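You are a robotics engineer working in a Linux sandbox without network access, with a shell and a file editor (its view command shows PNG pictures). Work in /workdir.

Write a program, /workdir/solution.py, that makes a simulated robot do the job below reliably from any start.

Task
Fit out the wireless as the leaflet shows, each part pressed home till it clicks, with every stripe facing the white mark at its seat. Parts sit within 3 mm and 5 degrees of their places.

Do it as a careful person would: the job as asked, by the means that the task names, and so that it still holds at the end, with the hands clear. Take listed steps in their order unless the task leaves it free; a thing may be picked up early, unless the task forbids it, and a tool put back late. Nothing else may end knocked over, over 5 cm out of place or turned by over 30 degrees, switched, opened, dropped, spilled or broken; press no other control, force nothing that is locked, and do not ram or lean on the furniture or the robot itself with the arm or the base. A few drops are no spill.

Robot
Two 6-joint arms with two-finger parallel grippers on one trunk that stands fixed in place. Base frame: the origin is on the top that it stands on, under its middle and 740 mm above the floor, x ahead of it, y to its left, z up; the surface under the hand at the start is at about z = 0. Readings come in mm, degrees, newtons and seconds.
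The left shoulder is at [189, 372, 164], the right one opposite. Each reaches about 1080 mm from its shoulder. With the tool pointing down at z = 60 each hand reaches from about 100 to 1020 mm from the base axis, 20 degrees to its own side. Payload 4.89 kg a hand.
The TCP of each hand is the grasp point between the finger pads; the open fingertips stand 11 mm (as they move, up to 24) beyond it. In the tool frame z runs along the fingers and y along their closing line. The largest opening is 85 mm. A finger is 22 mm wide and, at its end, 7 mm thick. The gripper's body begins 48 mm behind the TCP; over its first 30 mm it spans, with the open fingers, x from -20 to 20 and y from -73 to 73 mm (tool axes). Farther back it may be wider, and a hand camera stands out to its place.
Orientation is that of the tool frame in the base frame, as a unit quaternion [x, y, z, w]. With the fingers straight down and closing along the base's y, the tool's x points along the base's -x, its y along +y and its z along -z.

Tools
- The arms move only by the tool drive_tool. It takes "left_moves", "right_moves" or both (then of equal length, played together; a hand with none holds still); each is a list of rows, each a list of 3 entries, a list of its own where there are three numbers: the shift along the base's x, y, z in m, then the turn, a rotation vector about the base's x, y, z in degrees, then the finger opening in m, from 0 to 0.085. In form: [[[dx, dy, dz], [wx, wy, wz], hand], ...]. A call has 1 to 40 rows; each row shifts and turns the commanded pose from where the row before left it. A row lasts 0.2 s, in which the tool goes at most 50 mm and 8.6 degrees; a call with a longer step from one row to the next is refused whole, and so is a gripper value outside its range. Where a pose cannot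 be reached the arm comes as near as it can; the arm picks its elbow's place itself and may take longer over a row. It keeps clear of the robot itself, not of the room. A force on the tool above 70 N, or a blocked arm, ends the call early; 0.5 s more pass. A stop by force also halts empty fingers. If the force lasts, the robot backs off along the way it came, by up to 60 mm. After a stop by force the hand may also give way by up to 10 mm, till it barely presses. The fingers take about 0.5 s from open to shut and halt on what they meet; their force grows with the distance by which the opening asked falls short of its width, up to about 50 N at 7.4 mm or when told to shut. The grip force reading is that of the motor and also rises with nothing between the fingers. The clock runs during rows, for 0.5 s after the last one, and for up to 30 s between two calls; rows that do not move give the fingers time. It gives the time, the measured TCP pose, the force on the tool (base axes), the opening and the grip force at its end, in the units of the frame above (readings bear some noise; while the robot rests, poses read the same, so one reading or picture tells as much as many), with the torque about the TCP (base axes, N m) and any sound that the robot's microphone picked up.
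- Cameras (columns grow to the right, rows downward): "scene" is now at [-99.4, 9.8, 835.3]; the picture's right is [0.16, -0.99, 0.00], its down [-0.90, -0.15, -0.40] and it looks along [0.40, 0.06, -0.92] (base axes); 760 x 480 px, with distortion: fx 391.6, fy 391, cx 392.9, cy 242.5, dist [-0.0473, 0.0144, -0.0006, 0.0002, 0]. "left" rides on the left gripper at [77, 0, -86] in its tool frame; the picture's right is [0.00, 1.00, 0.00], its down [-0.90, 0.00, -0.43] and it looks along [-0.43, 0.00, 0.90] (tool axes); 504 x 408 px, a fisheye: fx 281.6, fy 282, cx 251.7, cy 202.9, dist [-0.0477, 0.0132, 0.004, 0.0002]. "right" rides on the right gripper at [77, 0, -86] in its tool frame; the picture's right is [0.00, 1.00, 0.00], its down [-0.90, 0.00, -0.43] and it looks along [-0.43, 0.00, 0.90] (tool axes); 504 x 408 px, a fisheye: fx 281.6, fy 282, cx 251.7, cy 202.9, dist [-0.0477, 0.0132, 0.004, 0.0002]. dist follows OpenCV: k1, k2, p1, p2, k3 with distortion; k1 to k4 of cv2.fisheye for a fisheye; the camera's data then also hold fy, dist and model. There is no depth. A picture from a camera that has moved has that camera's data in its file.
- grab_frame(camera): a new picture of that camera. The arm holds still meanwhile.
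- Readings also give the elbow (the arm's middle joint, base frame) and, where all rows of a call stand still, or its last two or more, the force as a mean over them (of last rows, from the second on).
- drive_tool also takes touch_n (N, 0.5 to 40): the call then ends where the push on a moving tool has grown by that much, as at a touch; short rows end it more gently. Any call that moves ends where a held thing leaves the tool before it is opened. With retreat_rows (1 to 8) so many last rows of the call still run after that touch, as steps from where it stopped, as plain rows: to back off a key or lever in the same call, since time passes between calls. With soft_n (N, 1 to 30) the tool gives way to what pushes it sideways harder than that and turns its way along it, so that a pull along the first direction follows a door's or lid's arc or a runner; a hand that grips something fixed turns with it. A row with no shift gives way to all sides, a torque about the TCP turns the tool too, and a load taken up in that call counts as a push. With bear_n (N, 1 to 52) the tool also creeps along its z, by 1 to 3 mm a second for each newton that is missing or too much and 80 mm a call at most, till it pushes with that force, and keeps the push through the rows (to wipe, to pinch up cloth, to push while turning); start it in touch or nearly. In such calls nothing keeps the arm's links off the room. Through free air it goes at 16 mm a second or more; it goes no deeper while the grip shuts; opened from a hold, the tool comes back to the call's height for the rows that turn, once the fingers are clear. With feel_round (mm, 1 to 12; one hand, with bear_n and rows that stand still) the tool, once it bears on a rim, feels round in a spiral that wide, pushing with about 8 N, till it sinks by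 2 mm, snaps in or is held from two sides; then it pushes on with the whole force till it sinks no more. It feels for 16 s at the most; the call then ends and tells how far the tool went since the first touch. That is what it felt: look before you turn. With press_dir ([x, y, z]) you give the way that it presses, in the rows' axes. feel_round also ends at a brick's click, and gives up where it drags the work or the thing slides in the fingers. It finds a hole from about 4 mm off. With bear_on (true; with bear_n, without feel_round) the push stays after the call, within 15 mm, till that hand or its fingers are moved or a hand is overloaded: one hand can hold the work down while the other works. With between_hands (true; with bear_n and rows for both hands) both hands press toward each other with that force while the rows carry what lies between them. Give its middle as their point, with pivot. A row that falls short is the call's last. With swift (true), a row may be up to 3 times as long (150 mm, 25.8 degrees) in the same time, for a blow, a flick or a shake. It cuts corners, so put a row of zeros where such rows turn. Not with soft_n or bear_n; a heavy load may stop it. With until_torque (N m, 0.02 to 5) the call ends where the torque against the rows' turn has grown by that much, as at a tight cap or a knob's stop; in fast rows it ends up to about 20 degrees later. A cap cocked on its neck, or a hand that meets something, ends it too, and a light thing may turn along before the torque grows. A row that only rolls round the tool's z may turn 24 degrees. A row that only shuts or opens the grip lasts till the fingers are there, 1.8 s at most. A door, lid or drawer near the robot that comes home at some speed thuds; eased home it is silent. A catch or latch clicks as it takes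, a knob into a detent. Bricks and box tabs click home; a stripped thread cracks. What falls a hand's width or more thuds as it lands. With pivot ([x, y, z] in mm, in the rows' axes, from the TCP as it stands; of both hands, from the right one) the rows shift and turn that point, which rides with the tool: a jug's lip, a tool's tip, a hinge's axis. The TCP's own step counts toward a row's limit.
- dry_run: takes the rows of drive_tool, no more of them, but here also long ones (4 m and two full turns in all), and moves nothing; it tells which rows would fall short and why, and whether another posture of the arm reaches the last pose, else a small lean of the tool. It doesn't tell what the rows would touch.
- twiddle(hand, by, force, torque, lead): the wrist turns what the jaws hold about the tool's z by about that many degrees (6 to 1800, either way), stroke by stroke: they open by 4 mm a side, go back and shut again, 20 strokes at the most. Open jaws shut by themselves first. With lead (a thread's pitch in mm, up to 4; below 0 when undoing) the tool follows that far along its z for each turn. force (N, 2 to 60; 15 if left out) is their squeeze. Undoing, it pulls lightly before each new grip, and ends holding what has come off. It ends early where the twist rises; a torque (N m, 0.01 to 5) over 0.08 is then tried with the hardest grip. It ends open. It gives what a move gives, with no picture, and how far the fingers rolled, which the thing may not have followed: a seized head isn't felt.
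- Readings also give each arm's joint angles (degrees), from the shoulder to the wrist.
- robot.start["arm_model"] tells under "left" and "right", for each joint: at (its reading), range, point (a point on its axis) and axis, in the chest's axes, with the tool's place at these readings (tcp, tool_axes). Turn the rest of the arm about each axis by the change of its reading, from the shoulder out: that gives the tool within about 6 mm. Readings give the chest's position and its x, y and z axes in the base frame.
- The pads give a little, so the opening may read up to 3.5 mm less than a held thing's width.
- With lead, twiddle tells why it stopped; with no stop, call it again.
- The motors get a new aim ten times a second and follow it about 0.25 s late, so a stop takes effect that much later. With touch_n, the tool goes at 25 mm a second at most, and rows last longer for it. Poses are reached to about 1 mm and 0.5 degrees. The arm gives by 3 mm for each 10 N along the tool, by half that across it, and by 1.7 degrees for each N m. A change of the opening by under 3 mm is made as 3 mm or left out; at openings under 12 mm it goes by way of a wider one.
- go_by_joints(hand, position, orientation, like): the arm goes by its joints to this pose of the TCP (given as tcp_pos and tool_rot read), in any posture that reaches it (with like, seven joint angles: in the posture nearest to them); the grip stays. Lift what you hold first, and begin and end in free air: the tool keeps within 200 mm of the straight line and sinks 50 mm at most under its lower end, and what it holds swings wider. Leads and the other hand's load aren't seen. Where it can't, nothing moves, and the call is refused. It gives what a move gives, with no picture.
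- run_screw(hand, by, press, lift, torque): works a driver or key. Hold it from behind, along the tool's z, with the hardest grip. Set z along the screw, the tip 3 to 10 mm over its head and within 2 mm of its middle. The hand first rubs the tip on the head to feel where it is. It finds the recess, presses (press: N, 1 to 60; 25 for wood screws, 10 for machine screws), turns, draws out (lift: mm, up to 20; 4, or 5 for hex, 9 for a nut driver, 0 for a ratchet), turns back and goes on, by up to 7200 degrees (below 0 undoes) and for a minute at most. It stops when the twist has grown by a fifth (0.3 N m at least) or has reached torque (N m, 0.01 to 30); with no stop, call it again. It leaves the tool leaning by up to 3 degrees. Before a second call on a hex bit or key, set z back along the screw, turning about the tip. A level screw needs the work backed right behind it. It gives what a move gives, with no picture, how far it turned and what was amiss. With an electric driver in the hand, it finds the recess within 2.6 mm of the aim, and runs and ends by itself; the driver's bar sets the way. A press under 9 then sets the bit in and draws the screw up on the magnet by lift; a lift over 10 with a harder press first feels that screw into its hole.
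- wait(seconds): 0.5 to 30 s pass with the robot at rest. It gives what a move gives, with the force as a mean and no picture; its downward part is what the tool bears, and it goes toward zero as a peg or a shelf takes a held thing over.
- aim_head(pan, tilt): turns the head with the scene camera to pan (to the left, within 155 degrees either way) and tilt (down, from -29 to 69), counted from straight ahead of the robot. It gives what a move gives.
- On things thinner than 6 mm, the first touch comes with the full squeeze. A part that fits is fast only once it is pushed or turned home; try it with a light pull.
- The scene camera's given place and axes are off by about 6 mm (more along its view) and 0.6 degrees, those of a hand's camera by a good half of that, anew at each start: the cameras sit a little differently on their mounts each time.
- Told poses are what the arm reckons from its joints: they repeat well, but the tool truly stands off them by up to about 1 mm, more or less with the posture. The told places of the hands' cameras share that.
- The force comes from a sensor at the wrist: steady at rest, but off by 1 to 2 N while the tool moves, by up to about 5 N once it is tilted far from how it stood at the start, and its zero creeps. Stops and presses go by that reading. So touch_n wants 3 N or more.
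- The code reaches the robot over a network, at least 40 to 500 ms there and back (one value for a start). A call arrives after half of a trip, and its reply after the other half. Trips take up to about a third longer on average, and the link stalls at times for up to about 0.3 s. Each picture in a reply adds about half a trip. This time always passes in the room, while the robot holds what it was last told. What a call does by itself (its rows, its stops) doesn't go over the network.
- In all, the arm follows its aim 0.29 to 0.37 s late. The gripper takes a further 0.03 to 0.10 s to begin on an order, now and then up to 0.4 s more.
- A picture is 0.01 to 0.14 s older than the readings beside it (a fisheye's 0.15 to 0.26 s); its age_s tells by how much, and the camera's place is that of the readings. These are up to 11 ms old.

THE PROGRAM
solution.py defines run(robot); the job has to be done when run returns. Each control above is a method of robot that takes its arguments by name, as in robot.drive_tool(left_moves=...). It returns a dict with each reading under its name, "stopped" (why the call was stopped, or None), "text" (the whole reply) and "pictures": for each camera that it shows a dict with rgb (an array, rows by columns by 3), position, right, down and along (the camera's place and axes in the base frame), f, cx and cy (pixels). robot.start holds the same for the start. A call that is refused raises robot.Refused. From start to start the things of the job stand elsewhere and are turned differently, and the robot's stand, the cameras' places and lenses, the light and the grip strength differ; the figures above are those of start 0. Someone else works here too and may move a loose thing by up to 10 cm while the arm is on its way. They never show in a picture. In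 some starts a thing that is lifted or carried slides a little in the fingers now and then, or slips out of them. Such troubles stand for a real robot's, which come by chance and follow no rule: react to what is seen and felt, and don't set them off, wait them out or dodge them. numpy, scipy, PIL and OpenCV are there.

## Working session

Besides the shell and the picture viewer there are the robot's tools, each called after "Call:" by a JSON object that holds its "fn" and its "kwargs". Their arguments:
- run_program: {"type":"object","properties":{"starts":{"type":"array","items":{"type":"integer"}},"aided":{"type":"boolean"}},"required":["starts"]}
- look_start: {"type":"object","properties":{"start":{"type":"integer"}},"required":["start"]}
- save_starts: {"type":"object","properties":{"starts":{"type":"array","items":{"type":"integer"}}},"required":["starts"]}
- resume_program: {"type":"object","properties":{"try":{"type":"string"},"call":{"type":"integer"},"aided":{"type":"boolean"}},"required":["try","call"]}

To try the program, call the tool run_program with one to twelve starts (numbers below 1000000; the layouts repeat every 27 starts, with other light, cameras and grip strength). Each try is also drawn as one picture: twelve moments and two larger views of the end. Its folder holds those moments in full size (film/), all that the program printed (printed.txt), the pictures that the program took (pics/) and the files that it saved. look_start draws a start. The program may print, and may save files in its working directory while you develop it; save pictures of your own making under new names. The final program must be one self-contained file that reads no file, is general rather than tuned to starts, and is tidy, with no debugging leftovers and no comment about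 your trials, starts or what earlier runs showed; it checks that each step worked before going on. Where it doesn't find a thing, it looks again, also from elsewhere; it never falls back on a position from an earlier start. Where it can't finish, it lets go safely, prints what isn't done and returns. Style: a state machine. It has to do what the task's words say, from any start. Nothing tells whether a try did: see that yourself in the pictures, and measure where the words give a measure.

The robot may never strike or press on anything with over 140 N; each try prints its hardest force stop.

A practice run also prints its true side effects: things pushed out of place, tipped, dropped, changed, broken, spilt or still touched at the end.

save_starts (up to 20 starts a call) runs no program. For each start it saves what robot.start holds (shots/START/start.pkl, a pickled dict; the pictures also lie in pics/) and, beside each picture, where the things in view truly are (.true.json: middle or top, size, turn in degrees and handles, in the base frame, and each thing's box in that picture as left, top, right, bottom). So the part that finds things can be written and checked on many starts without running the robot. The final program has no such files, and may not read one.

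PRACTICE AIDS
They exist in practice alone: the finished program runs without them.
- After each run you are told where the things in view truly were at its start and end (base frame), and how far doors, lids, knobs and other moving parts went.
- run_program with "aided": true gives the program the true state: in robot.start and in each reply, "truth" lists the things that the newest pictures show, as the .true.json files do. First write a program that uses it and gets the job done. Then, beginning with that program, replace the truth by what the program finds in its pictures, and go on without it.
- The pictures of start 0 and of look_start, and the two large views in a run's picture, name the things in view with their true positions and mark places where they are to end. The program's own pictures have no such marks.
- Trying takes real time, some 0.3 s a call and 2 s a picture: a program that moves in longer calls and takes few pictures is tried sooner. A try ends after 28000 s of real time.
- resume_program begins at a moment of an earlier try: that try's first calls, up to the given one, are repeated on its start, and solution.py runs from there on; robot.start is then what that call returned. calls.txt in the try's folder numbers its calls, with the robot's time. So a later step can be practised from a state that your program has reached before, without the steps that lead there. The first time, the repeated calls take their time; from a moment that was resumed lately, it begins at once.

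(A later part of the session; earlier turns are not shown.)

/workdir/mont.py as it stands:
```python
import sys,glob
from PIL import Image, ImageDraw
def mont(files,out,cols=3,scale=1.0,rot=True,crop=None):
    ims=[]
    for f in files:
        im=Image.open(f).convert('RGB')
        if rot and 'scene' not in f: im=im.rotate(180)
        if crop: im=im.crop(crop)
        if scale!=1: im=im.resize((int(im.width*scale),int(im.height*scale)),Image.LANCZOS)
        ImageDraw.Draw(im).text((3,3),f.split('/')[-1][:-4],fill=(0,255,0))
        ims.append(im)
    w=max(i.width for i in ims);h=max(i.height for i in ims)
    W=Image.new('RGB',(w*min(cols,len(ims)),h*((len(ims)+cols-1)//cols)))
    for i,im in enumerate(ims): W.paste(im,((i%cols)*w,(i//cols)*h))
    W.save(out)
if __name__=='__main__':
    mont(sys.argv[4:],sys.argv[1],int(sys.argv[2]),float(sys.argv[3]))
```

View /workdir/v/a.png

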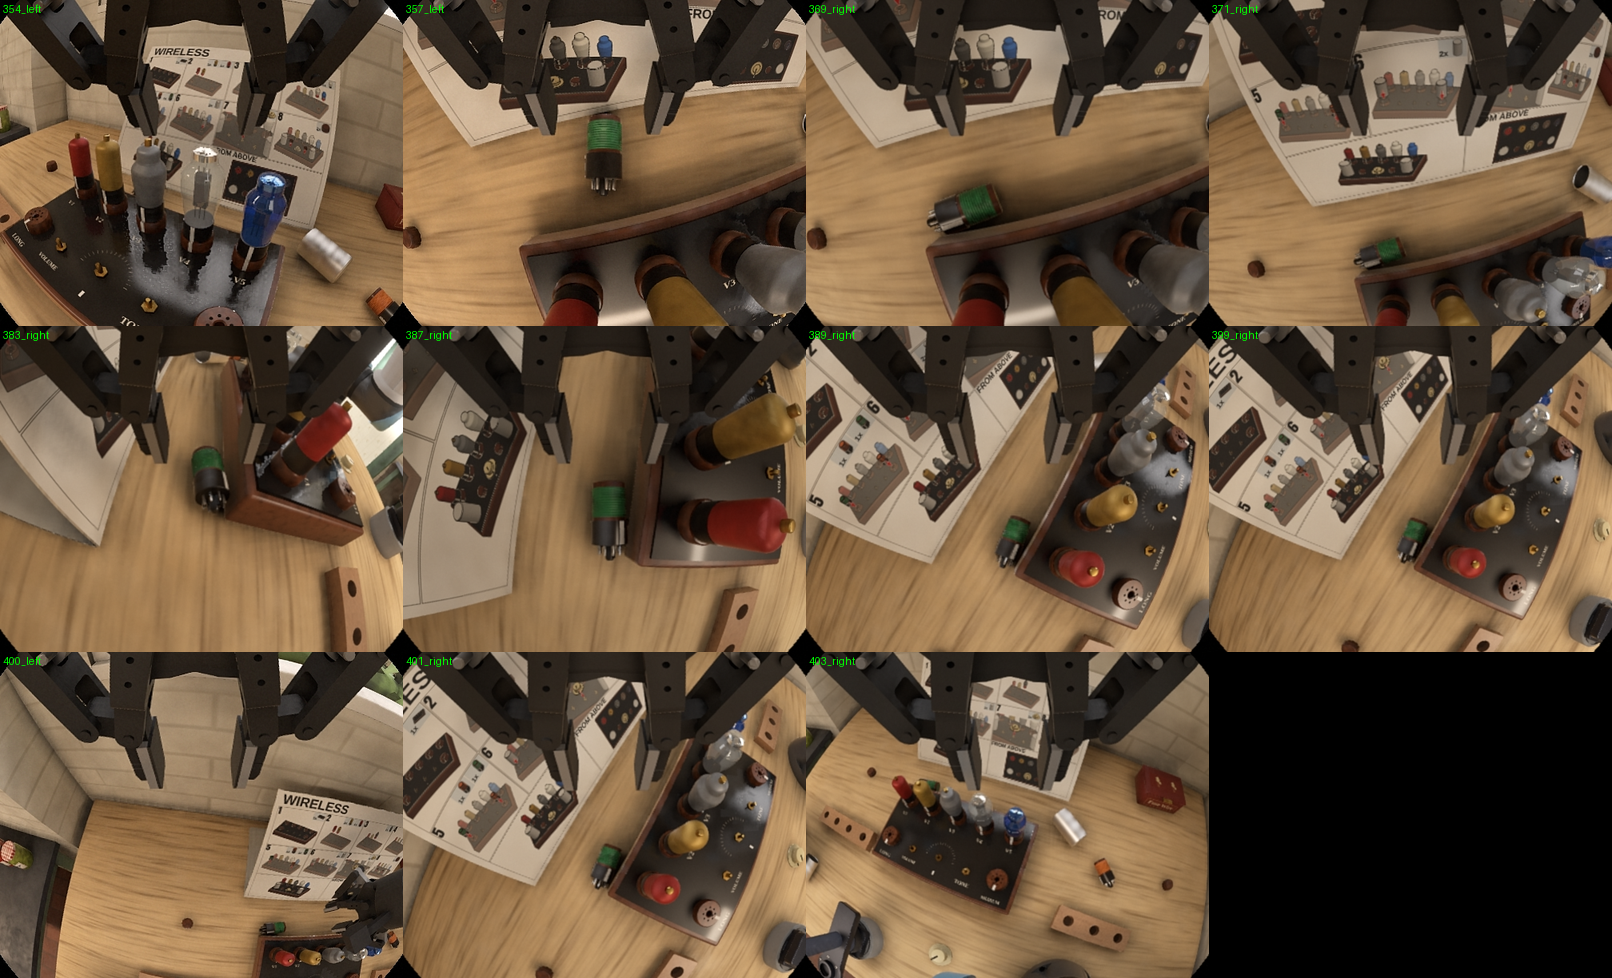

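```bash
cd /workdir && P=runs/052_start259/pics; python3 mont.py v/a.png 4 0.8 $(ls $P/*.png | awk -F'[/_]' '$5>=405 && $5<=470' | head -20); sed -n 1,225p src/j_grips.py
```

```text
# ---------------------------------------------------------------- choosing grips and places

APPROACH = 70.0  # the straight way along the fingers to a grip
RELEASE = 8.0  # how much the fingers open to let a seated part go
ALL_ROUND = spins(range(0, 360, 6))


@dataclass
class Grip:
    """A way to hold a part: the tool's pose in the part's frame, and the hand's opening on the way there."""
    tool: np.ndarray
    width: float
    opening: float
    cost: float = 0.0


def cross_grip(kind, height, side, flip=False, pitch=0.0, depth=10.0):
    """The fingers come from this side of the part and reach past its axis by depth."""
    width = kind.width_at(height - 10, height + 10)
    tips = frame(Z * height, -heading(side), Z if flip else -Z) @ turn(Y * pitch) @ shift(Z * depth)
    tool = tips @ shift(-Z * fingertip(width))
    return Grip(tool, width, width + 22, 4 * flip + 0.25 * abs(pitch) + 1.6 * (10 - depth))


def top_grip(kind, roll, pitch=0.0):
    """The fingers come from the part's top; a pitch turns the hand about the middle of what they hold."""
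    width = kind.width_at(kind.hold - 22, kind.hold + 12)
    tool = frame(Z * (kind.hold - 16), -Z, heading(roll)) @ turn(Y * pitch) @ shift(-Z * (16 + 0.15 * abs(pitch)))
    return Grip(tool, width, width + 20, 0.8 * abs(pitch))


def foot_height(kind):
    """Where a part is best held crosswise."""
    return 23.0 if kind.plugs else 17.0


@lru_cache(3)
def pick_grips(kind, top_free, balanced=False):
    """The grips for a part that rests on the bench; with top_free, those that leave its top to the other hand.

    They favour its foot; without top_free, or if balanced, its middle.
    """
    if kind.lies:
        best, grips = foot_height(kind) if top_free and not balanced else kind.length / 2, []
        heights = np.arange(foot_height(kind) - 6, kind.hold - 36, 6) if top_free else np.arange(15, kind.hold - 4, 8)
        sides, pitches = (0, -12, 12, -24, 24), (0, -15, 15, -30, 30, -45, 45)
        for height, side, *rest in itertools.product(heights, sides, (False, True), pitches, (10, 5)):
            grips.append(cross_grip(kind, height, side, *rest))
            grips[-1].cost += 0.4 * abs(side) + (0.6 if top_free else 0.15) * abs(height - best)
    else:
        grips = [top_grip(kind, roll, pitch) for roll in range(0, 360, 10) for pitch in (0, -12, 12, -24, 24, -36, 36)]
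    return with_openings(grips)


def with_openings(grips):
    """Each of the grips, with the hand opened wide and, for tight places, less so."""
    spares = [(22, 0, 0), (12, 0, 4), (12, -3, 6), (12, 3, 6), (6, 0, 10)]  # opening beyond the width, offset, cost
    return [Grip(grip.tool @ shift(Y * aside), grip.width, grip.width + spare, grip.cost + cost)
            for grip in grips for spare, aside, cost in spares]


def landings(kind, held):
    """Poses at the origin in which a held part can be set down, the best first; if need be it touches with an edge."""
    for slope in (0, -12, 12, -24, 24, -36, 36) if kind.lies else (0, -15, -30, -42, kind.side_lean - 90):
        poses = kind.resting(0, 0, 0, slope) @ ALL_ROUND
        yield poses[np.argmin((poses @ inverse(held))[:, 2, 2])]


def stray_grips(kind):
    """Grips from one side on a part that may rest in any way: across it or, if it is short, from end to end."""
    heights = [SKIRT / 2] if kind is DIAL else kind.length / 2 + np.array([0, -4, 4])
    for height, *rest in itertools.product(heights, (False, True), range(-90, 91, 15), (10, 5, 2)):
        yield cross_grip(kind, height, 0, *rest)
    for x, depth in itertools.product((Y, -Y), (6, 1, -4)) if not kind.lies else ():
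        tool = frame(Z * kind.length / 2, -X, x) @ shift(Z * (depth - fingertip(kind.length)))
        yield Grip(tool, kind.length, kind.length + 22, 6 - depth)


def from_all_sides(grips):
    return with_openings([replace(grip, tool=spin @ grip.tool) for grip in grips for spin in ALL_ROUND[::3]])


def turning_grips(part):
    """The grips on a toppled part with which the hand can set it down turned toward its usual rest."""
    kind, grips = part.kind, []
    for grip in stray_grips(kind):
        for landing in landings(kind, inverse(grip.tool)):
            tool, left = landing @ grip.tool, kind.askew(landing)
            lowest = bounds(place_balls(tool, hand_balls(grip.width)))[0][0, 2]
            if left < kind.askew(part.pose) - 40 and lowest > 1.5 and angle_between(tool[:3, 2], -Z) < 50:
                grips.append(replace(grip, cost=grip.cost + left))
                break
    return from_all_sides(grips)


@lru_cache(1)
def freeing_grips(kind):
    """Grips that only serve to bring a part out of a tight place."""
    return from_all_sides(stray_grips(kind))


def plan_pick(arms, bench, part, grips, useful=None, least_gap=2.0, favoured=None):
    """The arm and the grip that take a resting part best, or None; useful(arm, grip) may rule some out."""
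    tools = part.pose @ np.array([grip.tool for grip in grips])
    solids = bench.solids(but=[part])
    floor, others, own = solids[:1], solids[1:], part.kind.solids(part.pose)
    options = [(arm, arm.reach(tools, APPROACH)) for arm in arms]
    costs = [grip.cost - 4 * (grip is favoured) for grip in grips]
    costs = np.concatenate([arm.travel_cost(q) / 100 + costs for arm, q in options])
    order = np.argsort(costs)[:np.isfinite(costs).sum()]
    best_cost, best = np.inf, None
    for begin in range(0, len(order), 200):
        batch = order[begin:begin + 200]
        if costs[batch[0]] > best_cost:
            break
        chosen = batch % len(grips)
        opened = np.array([hand_balls(grips[i].opening) for i in chosen])
        shut = np.array([hand_balls(grips[i].width) for i in chosen])
        for balls in (opened, shut):
            balls[..., :3] = balls[..., :3] @ tools[chosen, :3, :3].transpose(0, 2, 1) + tools[chosen, None, :3, 3]
        gap = np.minimum(solid_gap(opened, others, 12.0), solid_gap(opened, own, 12.0) + 4)
        good = (gap > least_gap) & (solid_gap(shut, floor) > 1.5)
        for i, (arm, q) in enumerate(options):
            tried = good & (batch // len(grips) == i)
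            if tried.any():
                good[tried] = arm.spare_room(arm.balls(q[chosen[tried]], hand_balls(0)), solids) > 0
        total = np.where(good, costs[batch] + 0.5 * np.maximum(9 - gap, 0) ** 2, np.inf)
        for k in np.argsort(total):
            if total[k] >= best_cost:
                break
            (arm, _), grip = options[batch[k] // len(grips)], grips[chosen[k]]
            way = arm.reach(tools[chosen[k]] @ np.array([shift(-Z * back) for back in (0, 12, 30, APPROACH)]))
            hand = hand_balls(grip.opening)
            if arm.fits(way, solids, min(least_gap, 1.0), hand).all():
                cost = total[k] + max(12 - arm.room_to_robot(arm.balls(way, hand)).min(), 0)
                if cost < best_cost and (not useful or useful(arm, grip)):
                    best_cost, best = cost, (arm, grip)
    return best


def seat_costs(arm, bench, tools, width, hover, least_gap):
    """The cost of each of the tool poses over a seat; infinite where the arm can't come down to it from the hover."""
    solids, hand = bench.solids(), hand_balls(width + RELEASE)
    q = [arm.reach(shift(Z * height) @ tools) for height in (0, hover / 3, hover)]
    good = np.abs(q[0] - q[2]).max(1) < 60
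    for postures in q:
        good[good] = ~np.isnan(postures[good, 0])
        if good.any():
            good[good] = arm.fits(postures[good], solids, least_gap, hand)
    costs = np.full(len(tools), np.inf)
    if good.any():
        gap = solid_gap(place_balls(tools[good], hand), solids, 15.0)
        costs[good] = arm.travel_cost(q[2][good]) + 60 * (15 - gap)
    return costs


def meeting_poses(bench, upper):
    """Poses in mid-air for a part whose top leans toward the upper arm, and what speaks against each."""
    places = np.array(list(itertools.product((230, 310, 390), range(-300, 301, 100), (120, 180, 250))), float)
    places = places[solid_gap(np.insert(places, 3, 0, 1)[:, None], bench.solids(), 99.0) > 65]
    axes = np.concatenate([-leaning(lean, upper.side * np.array([50, 70, 90, 115, 140])) for lean in (30, 45, 60)])
    turns = (np.array([frame(0 * Z, axis) for axis in axes])[:, None] @ spins(range(0, 360, 20))).reshape(-1, 4, 4)
    poses = np.tile(turns, (len(places), 1, 1))
    poses[:, :3, 3] = np.repeat(places, len(turns), 0)
    over_case = case_solids(bench.case)[0].distance(poses[:, :3, 3] * [1, 1, 0]) < 50
    return poses, 2 * poses[:, 2, 3] + 500 * over_case + 5 * np.abs(angle_between(poses[:, :3, 2], Z) - 45)


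def plan_pass(giver, bench, held, grips, upper):
    """Ways to pass a part on: its pose in mid-air and the taker's grip, the best first."""
    taker, solids = giver.other, bench.solids()
    giving = place_balls(inverse(held), np.concatenate([hand_balls(giver.width), hand_balls(giver.width + 22)]))
    backs = np.array([shift(-Z * back) for back in (0, 20, 45)])
    gaps = [ball_gap(place_balls(grip.tool @ backs, hand_balls(grip.opening)), giving).min() for grip in grips]
    grips = [(grip, 30 * grip.cost + 60 * max(12 - gap, 0)) for grip, gap in zip(grips, gaps) if gap > 3]
    if not grips:
        return
    poses, costs = meeting_poses(bench, upper)
    tools = poses @ inverse(held)
    q = giver.reach(tools, APPROACH)
    keep = ~np.isnan(q[:, 0]) & (tools[:, 2, 2] < -0.4)
    poses, q, costs = poses[keep], q[keep], costs[keep] + giver.travel_cost(q[keep])
    taking = np.concatenate([taker.reach(poses @ grip.tool, APPROACH) for grip, _ in grips])
    total = np.concatenate([costs + cost for _, cost in grips]) + taker.travel_cost(taking)
    total[np.concatenate([poses @ grip.tool for grip, _ in grips])[:, 2, 2] > -0.4] = np.inf
    hand, apart = hand_balls(grips[0][0].opening), ARMS_GAP + max(giver.caution, taker.caution)

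    def test(batch):
        gives, takes = q[batch % len(q)], taking[batch]
        good = giver.fits(gives, solids, TRANSIT_GAP) & taker.fits(takes, solids, TRANSIT_GAP, hand)
        if good.any():
            a, b = giver.balls(gives[good]), taker.balls(takes[good], hand)
            backed = [arm.reach(tool_poses(arm.hand, at[good]) @ shift(-Z * APPROACH))
                      for arm, at in ((giver, gives), (taker, takes))]
            good[good] = ((np.minimum(ball_gap(a[:, :ALL_LINKS], b), ball_gap(a, b[:, :ALL_LINKS])) > apart)
                          & giver.fits(backed[0], solids, 15) & taker.fits(backed[1], solids, 15, hand))
        return good

    for i in in_order(total, test, 4000):
        yield poses[i % len(q)], grips[i // len(q)][0]


def free_places(bench, old_place):
    """Upright poses on the most open stretches of wood, turned all ways; not at the old place or by a shoulder."""
    places = np.insert(grid(np.arange(200, 481, 35), np.arange(-450, 451, 35), 20).reshape(-1, 1, 3), 3, 0, 2)
    room = solid_gap(places, bench.solids()[1:] + [cylinder(shift(old_place), -200, 200, 1)], 110.0)
    costs = 0.05 * np.abs(places[:, 0, 1]) - room - 0.5 * solid_gap(places, TRUNK, 220.0)
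    return np.array([upright([x, y, 0], yaw) for x, y, *_ in places[np.argsort(costs)[:12], 0]
                     for yaw in range(0, 360, 30)])


def plan_resting(arm, bench, kind, held, old_place):
    """Poses on free wood where the arm can lay a part down, the best first; if toppled, with its top to the robot."""
    places, solids, hand = free_places(bench, old_place), bench.solids(), hand_balls(arm.width + 16)
    for landing in landings(kind, held):
        poses = places @ landing
        tools = poses @ inverse(held)
        q, backed = arm.reach(tools, APPROACH), arm.reach(tools @ shift(-Z * APPROACH))
        gaps = solid_gap(place_balls(tools, np.concatenate([hand, arm.load])), solids[1:], 50.0)
        q[gaps < 10] = np.nan
        costs = arm.travel_cost(q) - 40 * gaps + 3000 * (kind.askew(landing) > TOPPLED) * poses[:, 0, 2]
        for i in in_order(costs, lambda k: arm.fits(q[k], solids, 1.0, hand) & arm.fits(backed[k], solids, 10, hand)):
            yield poses[i]
```

View /workdir/v/a.png

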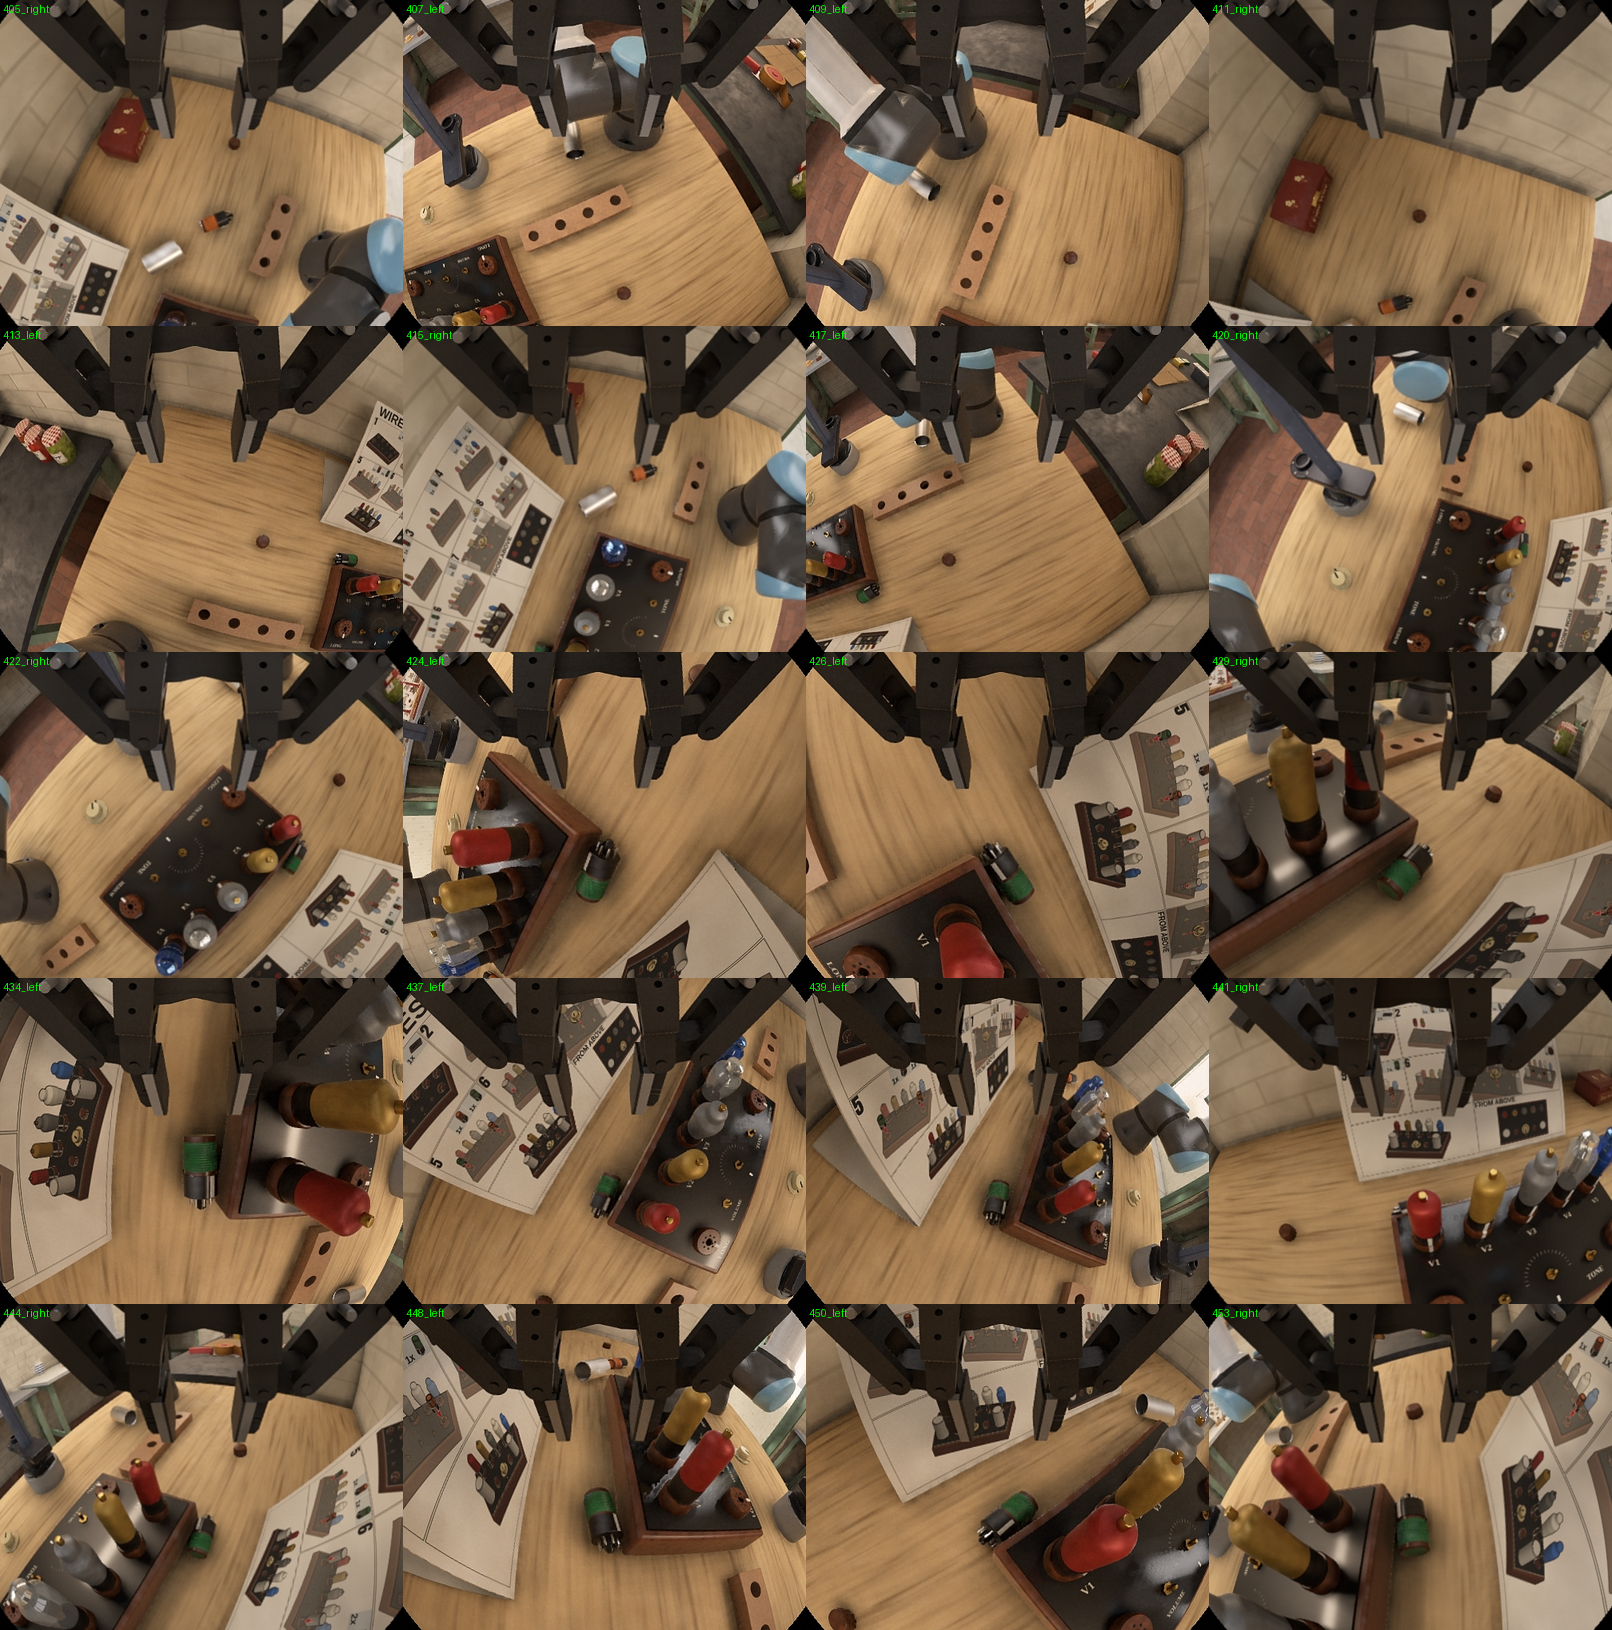

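Call:
{"fn": "run_program", "kwargs": {"starts": [266,267,268,269,270,271,272,273]}}

```text
start 266: the program ran to its end; ended at 1145 s after 579 calls; force stops 0; side effects: none; picture: runs/053_start266/film.png
truly, at the start (base frame, mm): wireless case middle [254.0, 33.0, 33.0], turned -180.0 degrees; red valve middle [461.0, 174.0, 15.0], turned -73.0 degrees; gold valve middle [217.0, 397.0, 15.0], turned 28.0 degrees; grey valve middle [337.0, 394.0, 18.0], turned 14.0 degrees; clear valve middle [138.0, -212.0, 19.0], turned 29.0 degrees; blue valve middle [240.0, -160.0, 17.0], turned 73.0 degrees; green coil middle [206.0, 225.0, 15.0], turned 75.0 degrees; screening can middle [437.0, 388.0, 22.0], turned 179.0 degrees; orange coil middle [481.0, -278.0, 15.0], turned 97.0 degrees; screening can middle [367.0, -222.0, 22.0], turned 0.0 degrees; fluted knob middle [557.0, 243.0, 9.0], turned -110.0 degrees; fluted knob middle [471.0, -120.0, 9.0], turned 82.0 degrees; tuning dial middle [451.0, -210.0, 11.0], turned -92.0 degrees; wireless leaflet middle [625.0, -15.0, 133.0], turned -90.0 degrees; long valve rack middle [309.0, 283.0, 11.0], turned -72.0 degrees; coffer lid middle [645.0, -475.0, 59.0], turned to -0.0 degrees (shut 0.0, open 100.0)
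truly, at the end (base frame, mm): wireless case middle [254.0, 33.0, 33.0], turned -180.0 degrees; red valve middle [374.0, -18.0, 97.0], turned -180.0 degrees; gold valve middle [314.0, -18.0, 101.0], turned -180.0 degrees; grey valve middle [254.0, -19.0, 104.0], turned -179.0 degrees; clear valve middle [194.0, -19.0, 107.0], turned -180.0 degrees; blue valve middle [134.0, -19.0, 102.0], turned -180.0 degrees; screening can middle [134.0, 73.0, 88.0], turned -80.0 degrees; screening can middle [374.0, 74.0, 88.0], turned 0.0 degrees; fluted knob middle [194.0, 78.0, 63.0], turned 164.0 degrees; fluted knob middle [314.0, 79.0, 63.0], turned 112.0 degrees; tuning dial middle [254.0, 73.0, 65.0], turned 179.0 degrees; wireless leaflet middle [625.0, -15.0, 133.0], turned -90.0 degrees; long valve rack middle [309.0, 283.0, 11.0], turned -72.0 degrees
truly, parts that move: coffer lid turns from 0 (shut) to 100 (open) degrees: -0 at the start, -0 to -0 on the way, -0 at the end

start 267: the program ran to its end; ended at 1259 s after 578 calls; force stops 0; side effects: none; picture: runs/053_start267/film.png
truly, at the start (base frame, mm): wireless case middle [212.0, -59.0, 33.0], turned -89.0 degrees; red valve middle [262.0, 345.0, 15.0], turned 149.0 degrees; gold valve middle [204.0, 201.0, 19.0], turned 160.0 degrees; grey valve middle [235.0, 275.0, 18.0], turned 107.0 degrees; clear valve middle [280.0, -513.0, 19.0], turned -46.0 degrees; blue valve middle [376.0, -535.0, 17.0], turned 11.0 degrees; green coil middle [463.0, -19.0, 15.0], turned -63.0 degrees; screening can middle [482.0, 331.0, 22.0], turned -68.0 degrees; orange coil middle [442.0, -205.0, 15.0], turned -87.0 degrees; screening can middle [399.0, -302.0, 22.0], turned -13.0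 degrees; fluted knob middle [487.0, 184.0, 9.0], turned -91.0 degrees; fluted knob middle [359.0, -172.0, 9.0], turned 72.0 degrees; tuning dial middle [433.0, -126.0, 11.0], turned -95.0 degrees; wireless leaflet middle [625.0, -65.0, 133.0], turned -90.0 degrees; coffer lid middle [645.0, -525.0, 59.0], turned to -0.0 degrees (shut 0.0, open 100.0); short valve rack middle [266.0, -365.0, 11.0], turned -90.0 degrees
truly, at the end (base frame, mm): wireless case middle [211.0, -59.0, 33.0], turned -89.0 degrees; red valve middle [261.0, 62.0, 97.0], turned -89.0 degrees; gold valve middle [262.0, 2.0, 101.0], turned -89.0 degrees; grey valve middle [263.0, -58.0, 104.0], turned -89.0 degrees; clear valve middle [265.0, -118.0, 107.0], turned -88.0 degrees; blue valve middle [266.0, -178.0, 102.0], turned -88.0 degrees; screening can middle [169.0, 60.0, 88.0], turned 11.0 degrees; screening can middle [174.0, -180.0, 88.0], turned -89.0 degrees; fluted knob middle [168.0, -120.0, 63.0], turned -101.0 degrees; fluted knob middle [165.0, 0.0, 63.0], turned 95.0 degrees; tuning dial middle [171.0, -60.0, 65.0], turned -88.0 degrees; short valve rack middle [266.0, -365.0, 11.0], turned -90.0 degrees
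truly, parts that move: coffer lid turns from 0 (shut) to 100 (open) degrees: -0 at the start, -0 to -0 on the way, -0 at the end

start 268: the program ran to its end; ended at 1215 s after 574 calls; force stops 0; side effects: none; picture: runs/053_start268/film.png
truly, at the start (base frame, mm): wireless case middle [331.0, 64.0, 33.0], turned -90.0 degrees; red valve middle [310.0, 461.0, 15.0], turned -149.0 degrees; gold valve middle [187.0, 48.0, 15.0], turned -21.0 degrees; grey valve middle [244.0, 401.0, 18.0], turned -48.0 degrees; clear valve middle [464.0, -178.0, 19.0], turned 171.0 degrees; blue valve middle [404.0, -396.0, 17.0], turned -123.0 degrees; green coil middle [149.0, 190.0, 15.0], turned -30.0 degrees; screening can middle [353.0, 374.0, 22.0], turned 148.0 degrees; orange coil middle [479.0, 11.0, 15.0], turned -161.0 degrees; screening can middle [76.0, -278.0, 22.0], turned -136.0 degrees; fluted knob middle [362.0, 497.0, 9.0], turned -5.0 degrees; fluted knob middle [566.0, -179.0, 9.0], turned 152.0 degrees; tuning dial middle [364.0, -218.0, 11.0], turned -54.0 degrees; wireless leaflet middle [625.0, 85.0, 133.0], turned -90.0 degrees; coffer lid middle [645.0, -375.0, 59.0], turned to -0.0 degrees (shut 0.0, open 100.0); spares coffer middle [646.0, -375.0, 28.0], turned -84.0 degrees
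truly, at the end (base frame, mm): wireless case middle [331.0, 64.0, 33.0], turned -90.0 degrees; red valve middle [382.0, 185.0, 97.0], turned -89.0 degrees; gold valve middle [383.0, 125.0, 101.0], turned -89.0 degrees; grey valve middle [383.0, 65.0, 104.0], turned -90.0 degrees; clear valve middle [384.0, 5.0, 107.0], turned -90.0 degrees; blue valve middle [384.0, -55.0, 102.0], turned -90.0 degrees; screening can middle [290.0, 184.0, 88.0], turned -169.0 degrees; screening can middle [292.0, -56.0, 88.0], turned -91.0 degrees; fluted knob middle [286.0, 124.0, 63.0], turned -72.0 degrees; fluted knob middle [287.0, 4.0, 63.0], turned 173.0 degrees; tuning dial middle [291.0, 64.0, 65.0], turned -90.0 degrees; short valve rack middle [266.0, -215.0, 11.0], turned -90.0 degrees; wireless leaflet middle [625.0, 85.0, 133.0], turned -90.0 degrees
truly, parts that move: coffer lid turns from 0 (shut) to 100 (open) degrees: -0 at the start, -0 to -0 on the way, -0 at the end

start 269: the program ran to its end; ended at 1261 s after 577 calls; force stops 0; side effects: none; picture: runs/053_start269/film.png
truly, at the start (base frame, mm): wireless case middle [344.0, -156.0, 33.0], turned -93.0 degrees; red valve middle [171.0, -110.0, 15.0], turned 3.0 degrees; gold valve middle [364.0, 84.0, 15.0], turned 176.0 degrees; grey valve middle [86.0, 204.0, 18.0], turned 58.0 degrees; clear valve middle [353.0, -379.0, 19.0], turned 62.0 degrees; blue valve middle [213.0, -348.0, 17.0], turned 132.0 degrees; green coil middle [346.0, 222.0, 15.0], turned 148.0 degrees; screening can middle [461.0, 217.0, 22.0], turned -110.0 degrees; orange coil middle [453.0, -471.0, 15.0], turned -36.0 degrees; screening can middle [227.0, -645.0, 22.0], turned 168.0 degrees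; fluted knob middle [450.0, 93.0, 9.0], turned 169.0 degrees; fluted knob middle [175.0, -254.0, 9.0], turned -72.0 degrees; tuning dial middle [434.0, -566.0, 11.0], turned 119.0 degrees; wireless leaflet middle [602.0, -113.0, 133.0], turned -95.0 degrees; short valve rack middle [259.0, -453.0, 11.0], turned -93.0 degrees; coffer lid middle [646.0, -625.0, 59.0], turned to -0.0 degrees (shut 0.0, open 100.0)
truly, at the end (base frame, mm): wireless case middle [344.0, -156.0, 33.0], turned -93.0 degrees; red valve middle [401.0, -39.0, 97.0], turned -93.0 degrees; gold valve middle [398.0, -99.0, 101.0], turned -92.0 degrees; grey valve middle [395.0, -159.0, 104.0], turned -93.0 degrees; clear valve middle [393.0, -219.0, 107.0], turned -93.0 degrees; blue valve middle [390.0, -279.0, 102.0], turned -93.0 degrees; screening can middle [309.0, -35.0, 88.0], turned 7.0 degrees; screening can middle [298.0, -274.0, 88.0], turned 7.0 degrees; fluted knob middle [296.0, -214.0, 63.0], turned 180.0 degrees; fluted knob middle [301.0, -94.0, 63.0], turned -53.0 degrees; tuning dial middle [304.0, -154.0, 65.0], turned -93.0 degrees; wireless leaflet middle [602.0, -113.0, 133.0], turned -95.0 degrees
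truly, parts that move: coffer lid turns from 0 (shut) to 100 (open) degrees: -0 at the start, -0 to -0 on the way, -0 at the end

start 270: the program ran to its end; ended at 1354 s after 584 calls; force stops 0; side effects: none; picture: runs/053_start270/film.png
truly, at the start (base frame, mm): wireless case middle [336.0, 135.0, 33.0], turned -90.0 degrees; red valve middle [195.0, 508.0, 15.0], turned 22.0 degrees; gold valve middle [320.0, 346.0, 15.0], turned 13.0 degrees; grey valve middle [267.0, 610.0, 21.0], turned 56.0 degrees; clear valve middle [426.0, -360.0, 19.0], turned 66.0 degrees; blue valve middle [149.0, 164.0, 17.0], turned -154.0 degrees; green coil middle [401.0, 453.0, 15.0], turned 109.0 degrees; screening can middle [171.0, 269.0, 22.0], turned 114.0 degrees; orange coil middle [391.0, -251.0, 15.0], turned -88.0 degrees; screening can middle [417.0, -163.0, 22.0], turned 108.0 degrees; fluted knob middle [157.0, 353.0, 9.0], turned -176.0 degrees; fluted knob middle [139.0, -44.0, 9.0], turned 81.0 degrees; tuning dial middle [118.0, -276.0, 11.0], turned 154.0 degrees; long valve rack middle [266.0, 450.0, 11.0], turned -90.0 degrees; wireless leaflet middle [606.0, 204.0, 133.0], turned -97.0 degrees; short valve rack middle [266.0, -165.0, 11.0], turned -90.0 degrees
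truly, at the end (base frame, mm): wireless case middle [335.0, 135.0, 33.0], turned -90.0 degrees; red valve middle [387.0, 256.0, 97.0], turned -89.0 degrees; gold valve middle [387.0, 196.0, 101.0], turned -89.0 degrees; grey valve middle [387.0, 136.0, 104.0], turned -88.0 degrees; clear valve middle [387.0, 76.0, 107.0], turned -89.0 degrees; blue valve middle [387.0, 16.0, 102.0], turned -89.0 degrees; screening can middle [295.0, 255.0, 88.0], turned -180.0 degrees; screening can middle [295.0, 15.0, 88.0], turned 111.0 degrees; fluted knob middle [290.0, 195.0, 63.0], turned 167.0 degrees; fluted knob middle [290.0, 75.0, 63.0], turned 28.0 degrees; tuning dial middle [295.0, 135.0, 65.0], turned -90.0 degrees
truly, parts that move: coffer lid turns from 0 (shut) to 100 (open) degrees: -0 at the start, -0 to -0 on the way, -0 at the end

start 271: the program ran to its end; ended at 1412 s after 643 calls; force stops 0; side effects: none; picture: runs/053_start271/film.png
truly, at the start (base frame, mm): wireless case middle [297.0, -67.0, 33.0], turned -28.0 degrees; red valve middle [152.0, 253.0, 15.0], turned -33.0 degrees; gold valve middle [253.0, 173.0, 15.0], turned -10.0 degrees; grey valve middle [425.0, 308.0, 18.0], turned 108.0 degrees; clear valve middle [292.0, -509.0, 19.0], turned -67.0 degrees; blue valve middle [324.0, -448.0, 17.0], turned 23.0 degrees; green coil middle [469.0, 252.0, 16.0], turned 26.0 degrees; screening can middle [330.0, 196.0, 22.0], turned 152.0 degrees; orange coil middle [390.0, -350.0, 15.0], turned 48.0 degrees; screening can middle [399.0, -280.0, 22.0], turned 152.0 degrees; fluted knob middle [286.0, 371.0, 9.0], turned -68.0 degrees; fluted knob middle [443.0, -474.0, 9.0], turned -3.0 degrees; tuning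 dial middle [532.0, -309.0, 11.0], turned -52.0 degrees; wireless leaflet middle [622.0, -36.0, 133.0], turned -88.0 degrees; coffer lid middle [645.0, -525.0, 59.0], turned to -0.0 degrees (shut 0.0, open 100.0)
truly, at the end (base frame, mm): wireless case middle [297.0, -68.0, 33.0], turned -27.0 degrees; red valve middle [214.0, 33.0, 97.0], turned -29.0 degrees; gold valve middle [267.0, 5.0, 101.0], turned -27.0 degrees; grey valve middle [321.0, -22.0, 104.0], turned -28.0 degrees; clear valve middle [374.0, -50.0, 107.0], turned -27.0 degrees; blue valve middle [427.0, -78.0, 102.0], turned -27.0 degrees; screening can middle [172.0, -48.0, 88.0], turned 13.0 degrees; screening can middle [385.0, -159.0, 88.0], turned -8.0 degrees; fluted knob middle [329.0, -136.0, 63.0], turned -59.0 degrees; fluted knob middle [223.0, -81.0, 63.0], turned 46.0 degrees; tuning dial middle [278.0, -104.0, 65.0], turned -28.0 degrees; wireless leaflet middle [622.0, -36.0, 133.0], turned -88.0 degrees
truly, parts that move: coffer lid turns from 0 (shut) to 100 (open) degrees: -0 at the start, -0 to -0 on the way, -0 at the end

start 272: the program ran to its end; ended at 1285 s after 606 calls; force stops 0; side effects: none; picture: runs/053_start272/film.png
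truly, at the start (base frame, mm): wireless case middle [361.0, 107.0, 33.0], turned -93.0 degrees; red valve middle [204.0, 486.0, 15.0], turned -123.0 degrees; gold valve middle [182.0, 300.0, 15.0], turned -38.0 degrees; grey valve middle [246.0, 637.0, 18.0], turned 129.0 degrees; clear valve middle [192.0, -124.0, 19.0], turned -13.0 degrees; blue valve middle [179.0, -34.0, 17.0], turned -98.0 degrees; green coil middle [408.0, 362.0, 15.0], turned -44.0 degrees; screening can middle [468.0, 540.0, 22.0], turned 44.0 degrees; orange coil middle [391.0, -149.0, 15.0], turned 2.0 degrees; screening can middle [268.0, -343.0, 22.0], turned 158.0 degrees; fluted knob middle [372.0, 451.0, 9.0], turned -107.0 degrees; fluted knob middle [479.0, -185.0, 9.0], turned 137.0 degrees; tuning dial middle [158.0, -256.0, 11.0], turned 16.0 degrees; wireless leaflet middle [590.0, 98.0, 133.0], turned -92.0 degrees; coffer lid middle [645.0, -325.0, 59.0], turned to -0.0 degrees (shut 0.0, open 100.0); spares coffer middle [646.0, -325.0, 28.0], turned -84.0 degrees
truly, at the end (base frame, mm): wireless case middle [360.0, 107.0, 33.0], turned -93.0 degrees; red valve middle [419.0, 224.0, 97.0], turned -93.0 degrees; gold valve middle [416.0, 164.0, 101.0], turned -94.0 degrees; grey valve middle [412.0, 104.0, 104.0], turned -93.0 degrees; clear valve middle [409.0, 44.0, 107.0], turned -93.0 degrees; blue valve middle [405.0, -16.0, 102.0], turned -93.0 degrees; screening can middle [327.0, 229.0, 88.0], turned 7.0 degrees; screening can middle [314.0, -10.0, 88.0], turned 7.0 degrees; fluted knob middle [319.0, 170.0, 63.0], turned -132.0 degrees; fluted knob middle [312.0, 50.0, 63.0], turned 141.0 degrees; tuning dial middle [321.0, 110.0, 65.0], turned -93.0 degrees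; wireless leaflet middle [590.0, 98.0, 133.0], turned -92.0 degrees; short valve rack middle [266.0, -165.0, 11.0], turned -90.0 degrees
truly, parts that move: coffer lid turns from 0 (shut) to 100 (open) degrees: -0 at the start, -0 to -0 on the way, -0 at the end
pass_to_top: the can is not plainly seen in the hand

start 273: the program ran to its end; ended at 1244 s after 618 calls; force stops 0; side effects: none; picture: runs/053_start273/film.png
truly, at the start (base frame, mm): wireless case middle [352.0, -151.0, 33.0], turned -92.0 degrees; red valve middle [365.0, 79.0, 15.0], turned -130.0 degrees; gold valve middle [383.0, 245.0, 15.0], turned 73.0 degrees; grey valve middle [169.0, -7.0, 18.0], turned 125.0 degrees; clear valve middle [322.0, -546.0, 19.0], turned -4.0 degrees; blue valve middle [499.0, -221.0, 17.0], turned 22.0 degrees; green coil middle [166.0, 87.0, 15.0], turned -173.0 degrees; screening can middle [149.0, 240.0, 22.0], turned -102.0 degrees; orange coil middle [137.0, -277.0, 15.0], turned -20.0 degrees; screening can middle [187.0, -629.0, 22.0], turned -105.0 degrees; fluted knob middle [101.0, 55.0, 9.0], turned -12.0 degrees; fluted knob middle [398.0, -351.0, 9.0], turned 82.0 degrees; tuning dial middle [365.0, -448.0, 11.0], turned 122.0 degrees; wireless leaflet middle [625.0, -165.0, 133.0], turned -90.0 degrees; short valve rack middle [266.0, -465.0, 11.0], turned -90.0 degrees; long valve rack middle [266.0, 150.0, 11.0], turned -90.0 degrees
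truly, at the end (base frame, mm): wireless case middle [352.0, -151.0, 33.0], turned -92.0 degrees; red valve middle [408.0, -32.0, 97.0], turned -92.0 degrees; gold valve middle [406.0, -92.0, 101.0], turned -91.0 degrees; grey valve middle [404.0, -152.0, 104.0], turned -92.0 degrees; clear valve middle [402.0, -212.0, 107.0], turned -92.0 degrees; blue valve middle [400.0, -272.0, 102.0], turned -92.0 degrees; screening can middle [316.0, -29.0, 88.0], turned -72.0 degrees; screening can middle [308.0, -269.0, 88.0], turned 88.0 degrees; fluted knob middle [309.0, -89.0, 63.0], turned -41.0 degrees; fluted knob middle [305.0, -209.0, 63.0], turned 102.0 degrees; tuning dial middle [312.0, -149.0, 65.0], turned -93.0 degrees; wireless leaflet middle [625.0, -165.0, 133.0], turned -90.0 degrees
truly, parts that move: coffer lid turns from 0 (shut) to 100 (open) degrees: -0 at the start, -0 to -0 on the way, -0 at the end
grasp: the fingers missed the green coil
```

```bash
cd /workdir; python3 dev/coils.py 053 "{266:(254,33,-180),267:(211,-59,-89),268:(331,64,-90),269:(344,-156,-93),270:(335,135,-90),271:(297,-68,-27),272:(360,107,-93),273:(352,-151,-92)}"
```

```text
266 green coil /401_left.json off [ 1.5 -1.2 -0.4] stripe -0.8
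266 orange coil /459_left.json off [-0.1 -4.4  2.8] stripe 0.9
267 green coil 407_right.json off [ 1.8 -1.1 -0.6] stripe 2.1
267 orange coil /452_left.json off [-2.1 -2.   1.1] stripe 0.1
268 green coil /387_left.json off [ 1.  -3.8  3.2] stripe 0.8
268 orange coil /438_left.json off [-0.4  1.1 -2.2] stripe 1.6
269 green coil /399_left.json off [ 2.   5.3 -1.5] stripe -0.2
269 orange coil /455_left.json off [ 4.6  3.  -0.3] stripe 1.1
270 green coil 397_right.json off [-0.8  2.5 -0.4] stripe 0.3
270 orange coil /453_left.json off [ 0.8  1.5 -4.6] stripe 0.5
271 green coil 455_right.json off [-1.  -1.7  2.1] stripe -0.2
271 orange coil /509_left.json off [-1.6 -1.6  0.2] stripe -0.0
272 green coil 395_right.json off [ 0.7  0.4 -2.2] stripe -0.5
272 orange coil /448_left.json off [4.3 0.5 3.1] stripe 0.2
273 green coil /442_left.json off [ 3.   0.3 -0.3] stripe -0.1
273 orange coil 494_right.json off [-0.2 -2.4 -0.1] stripe 1.5
```

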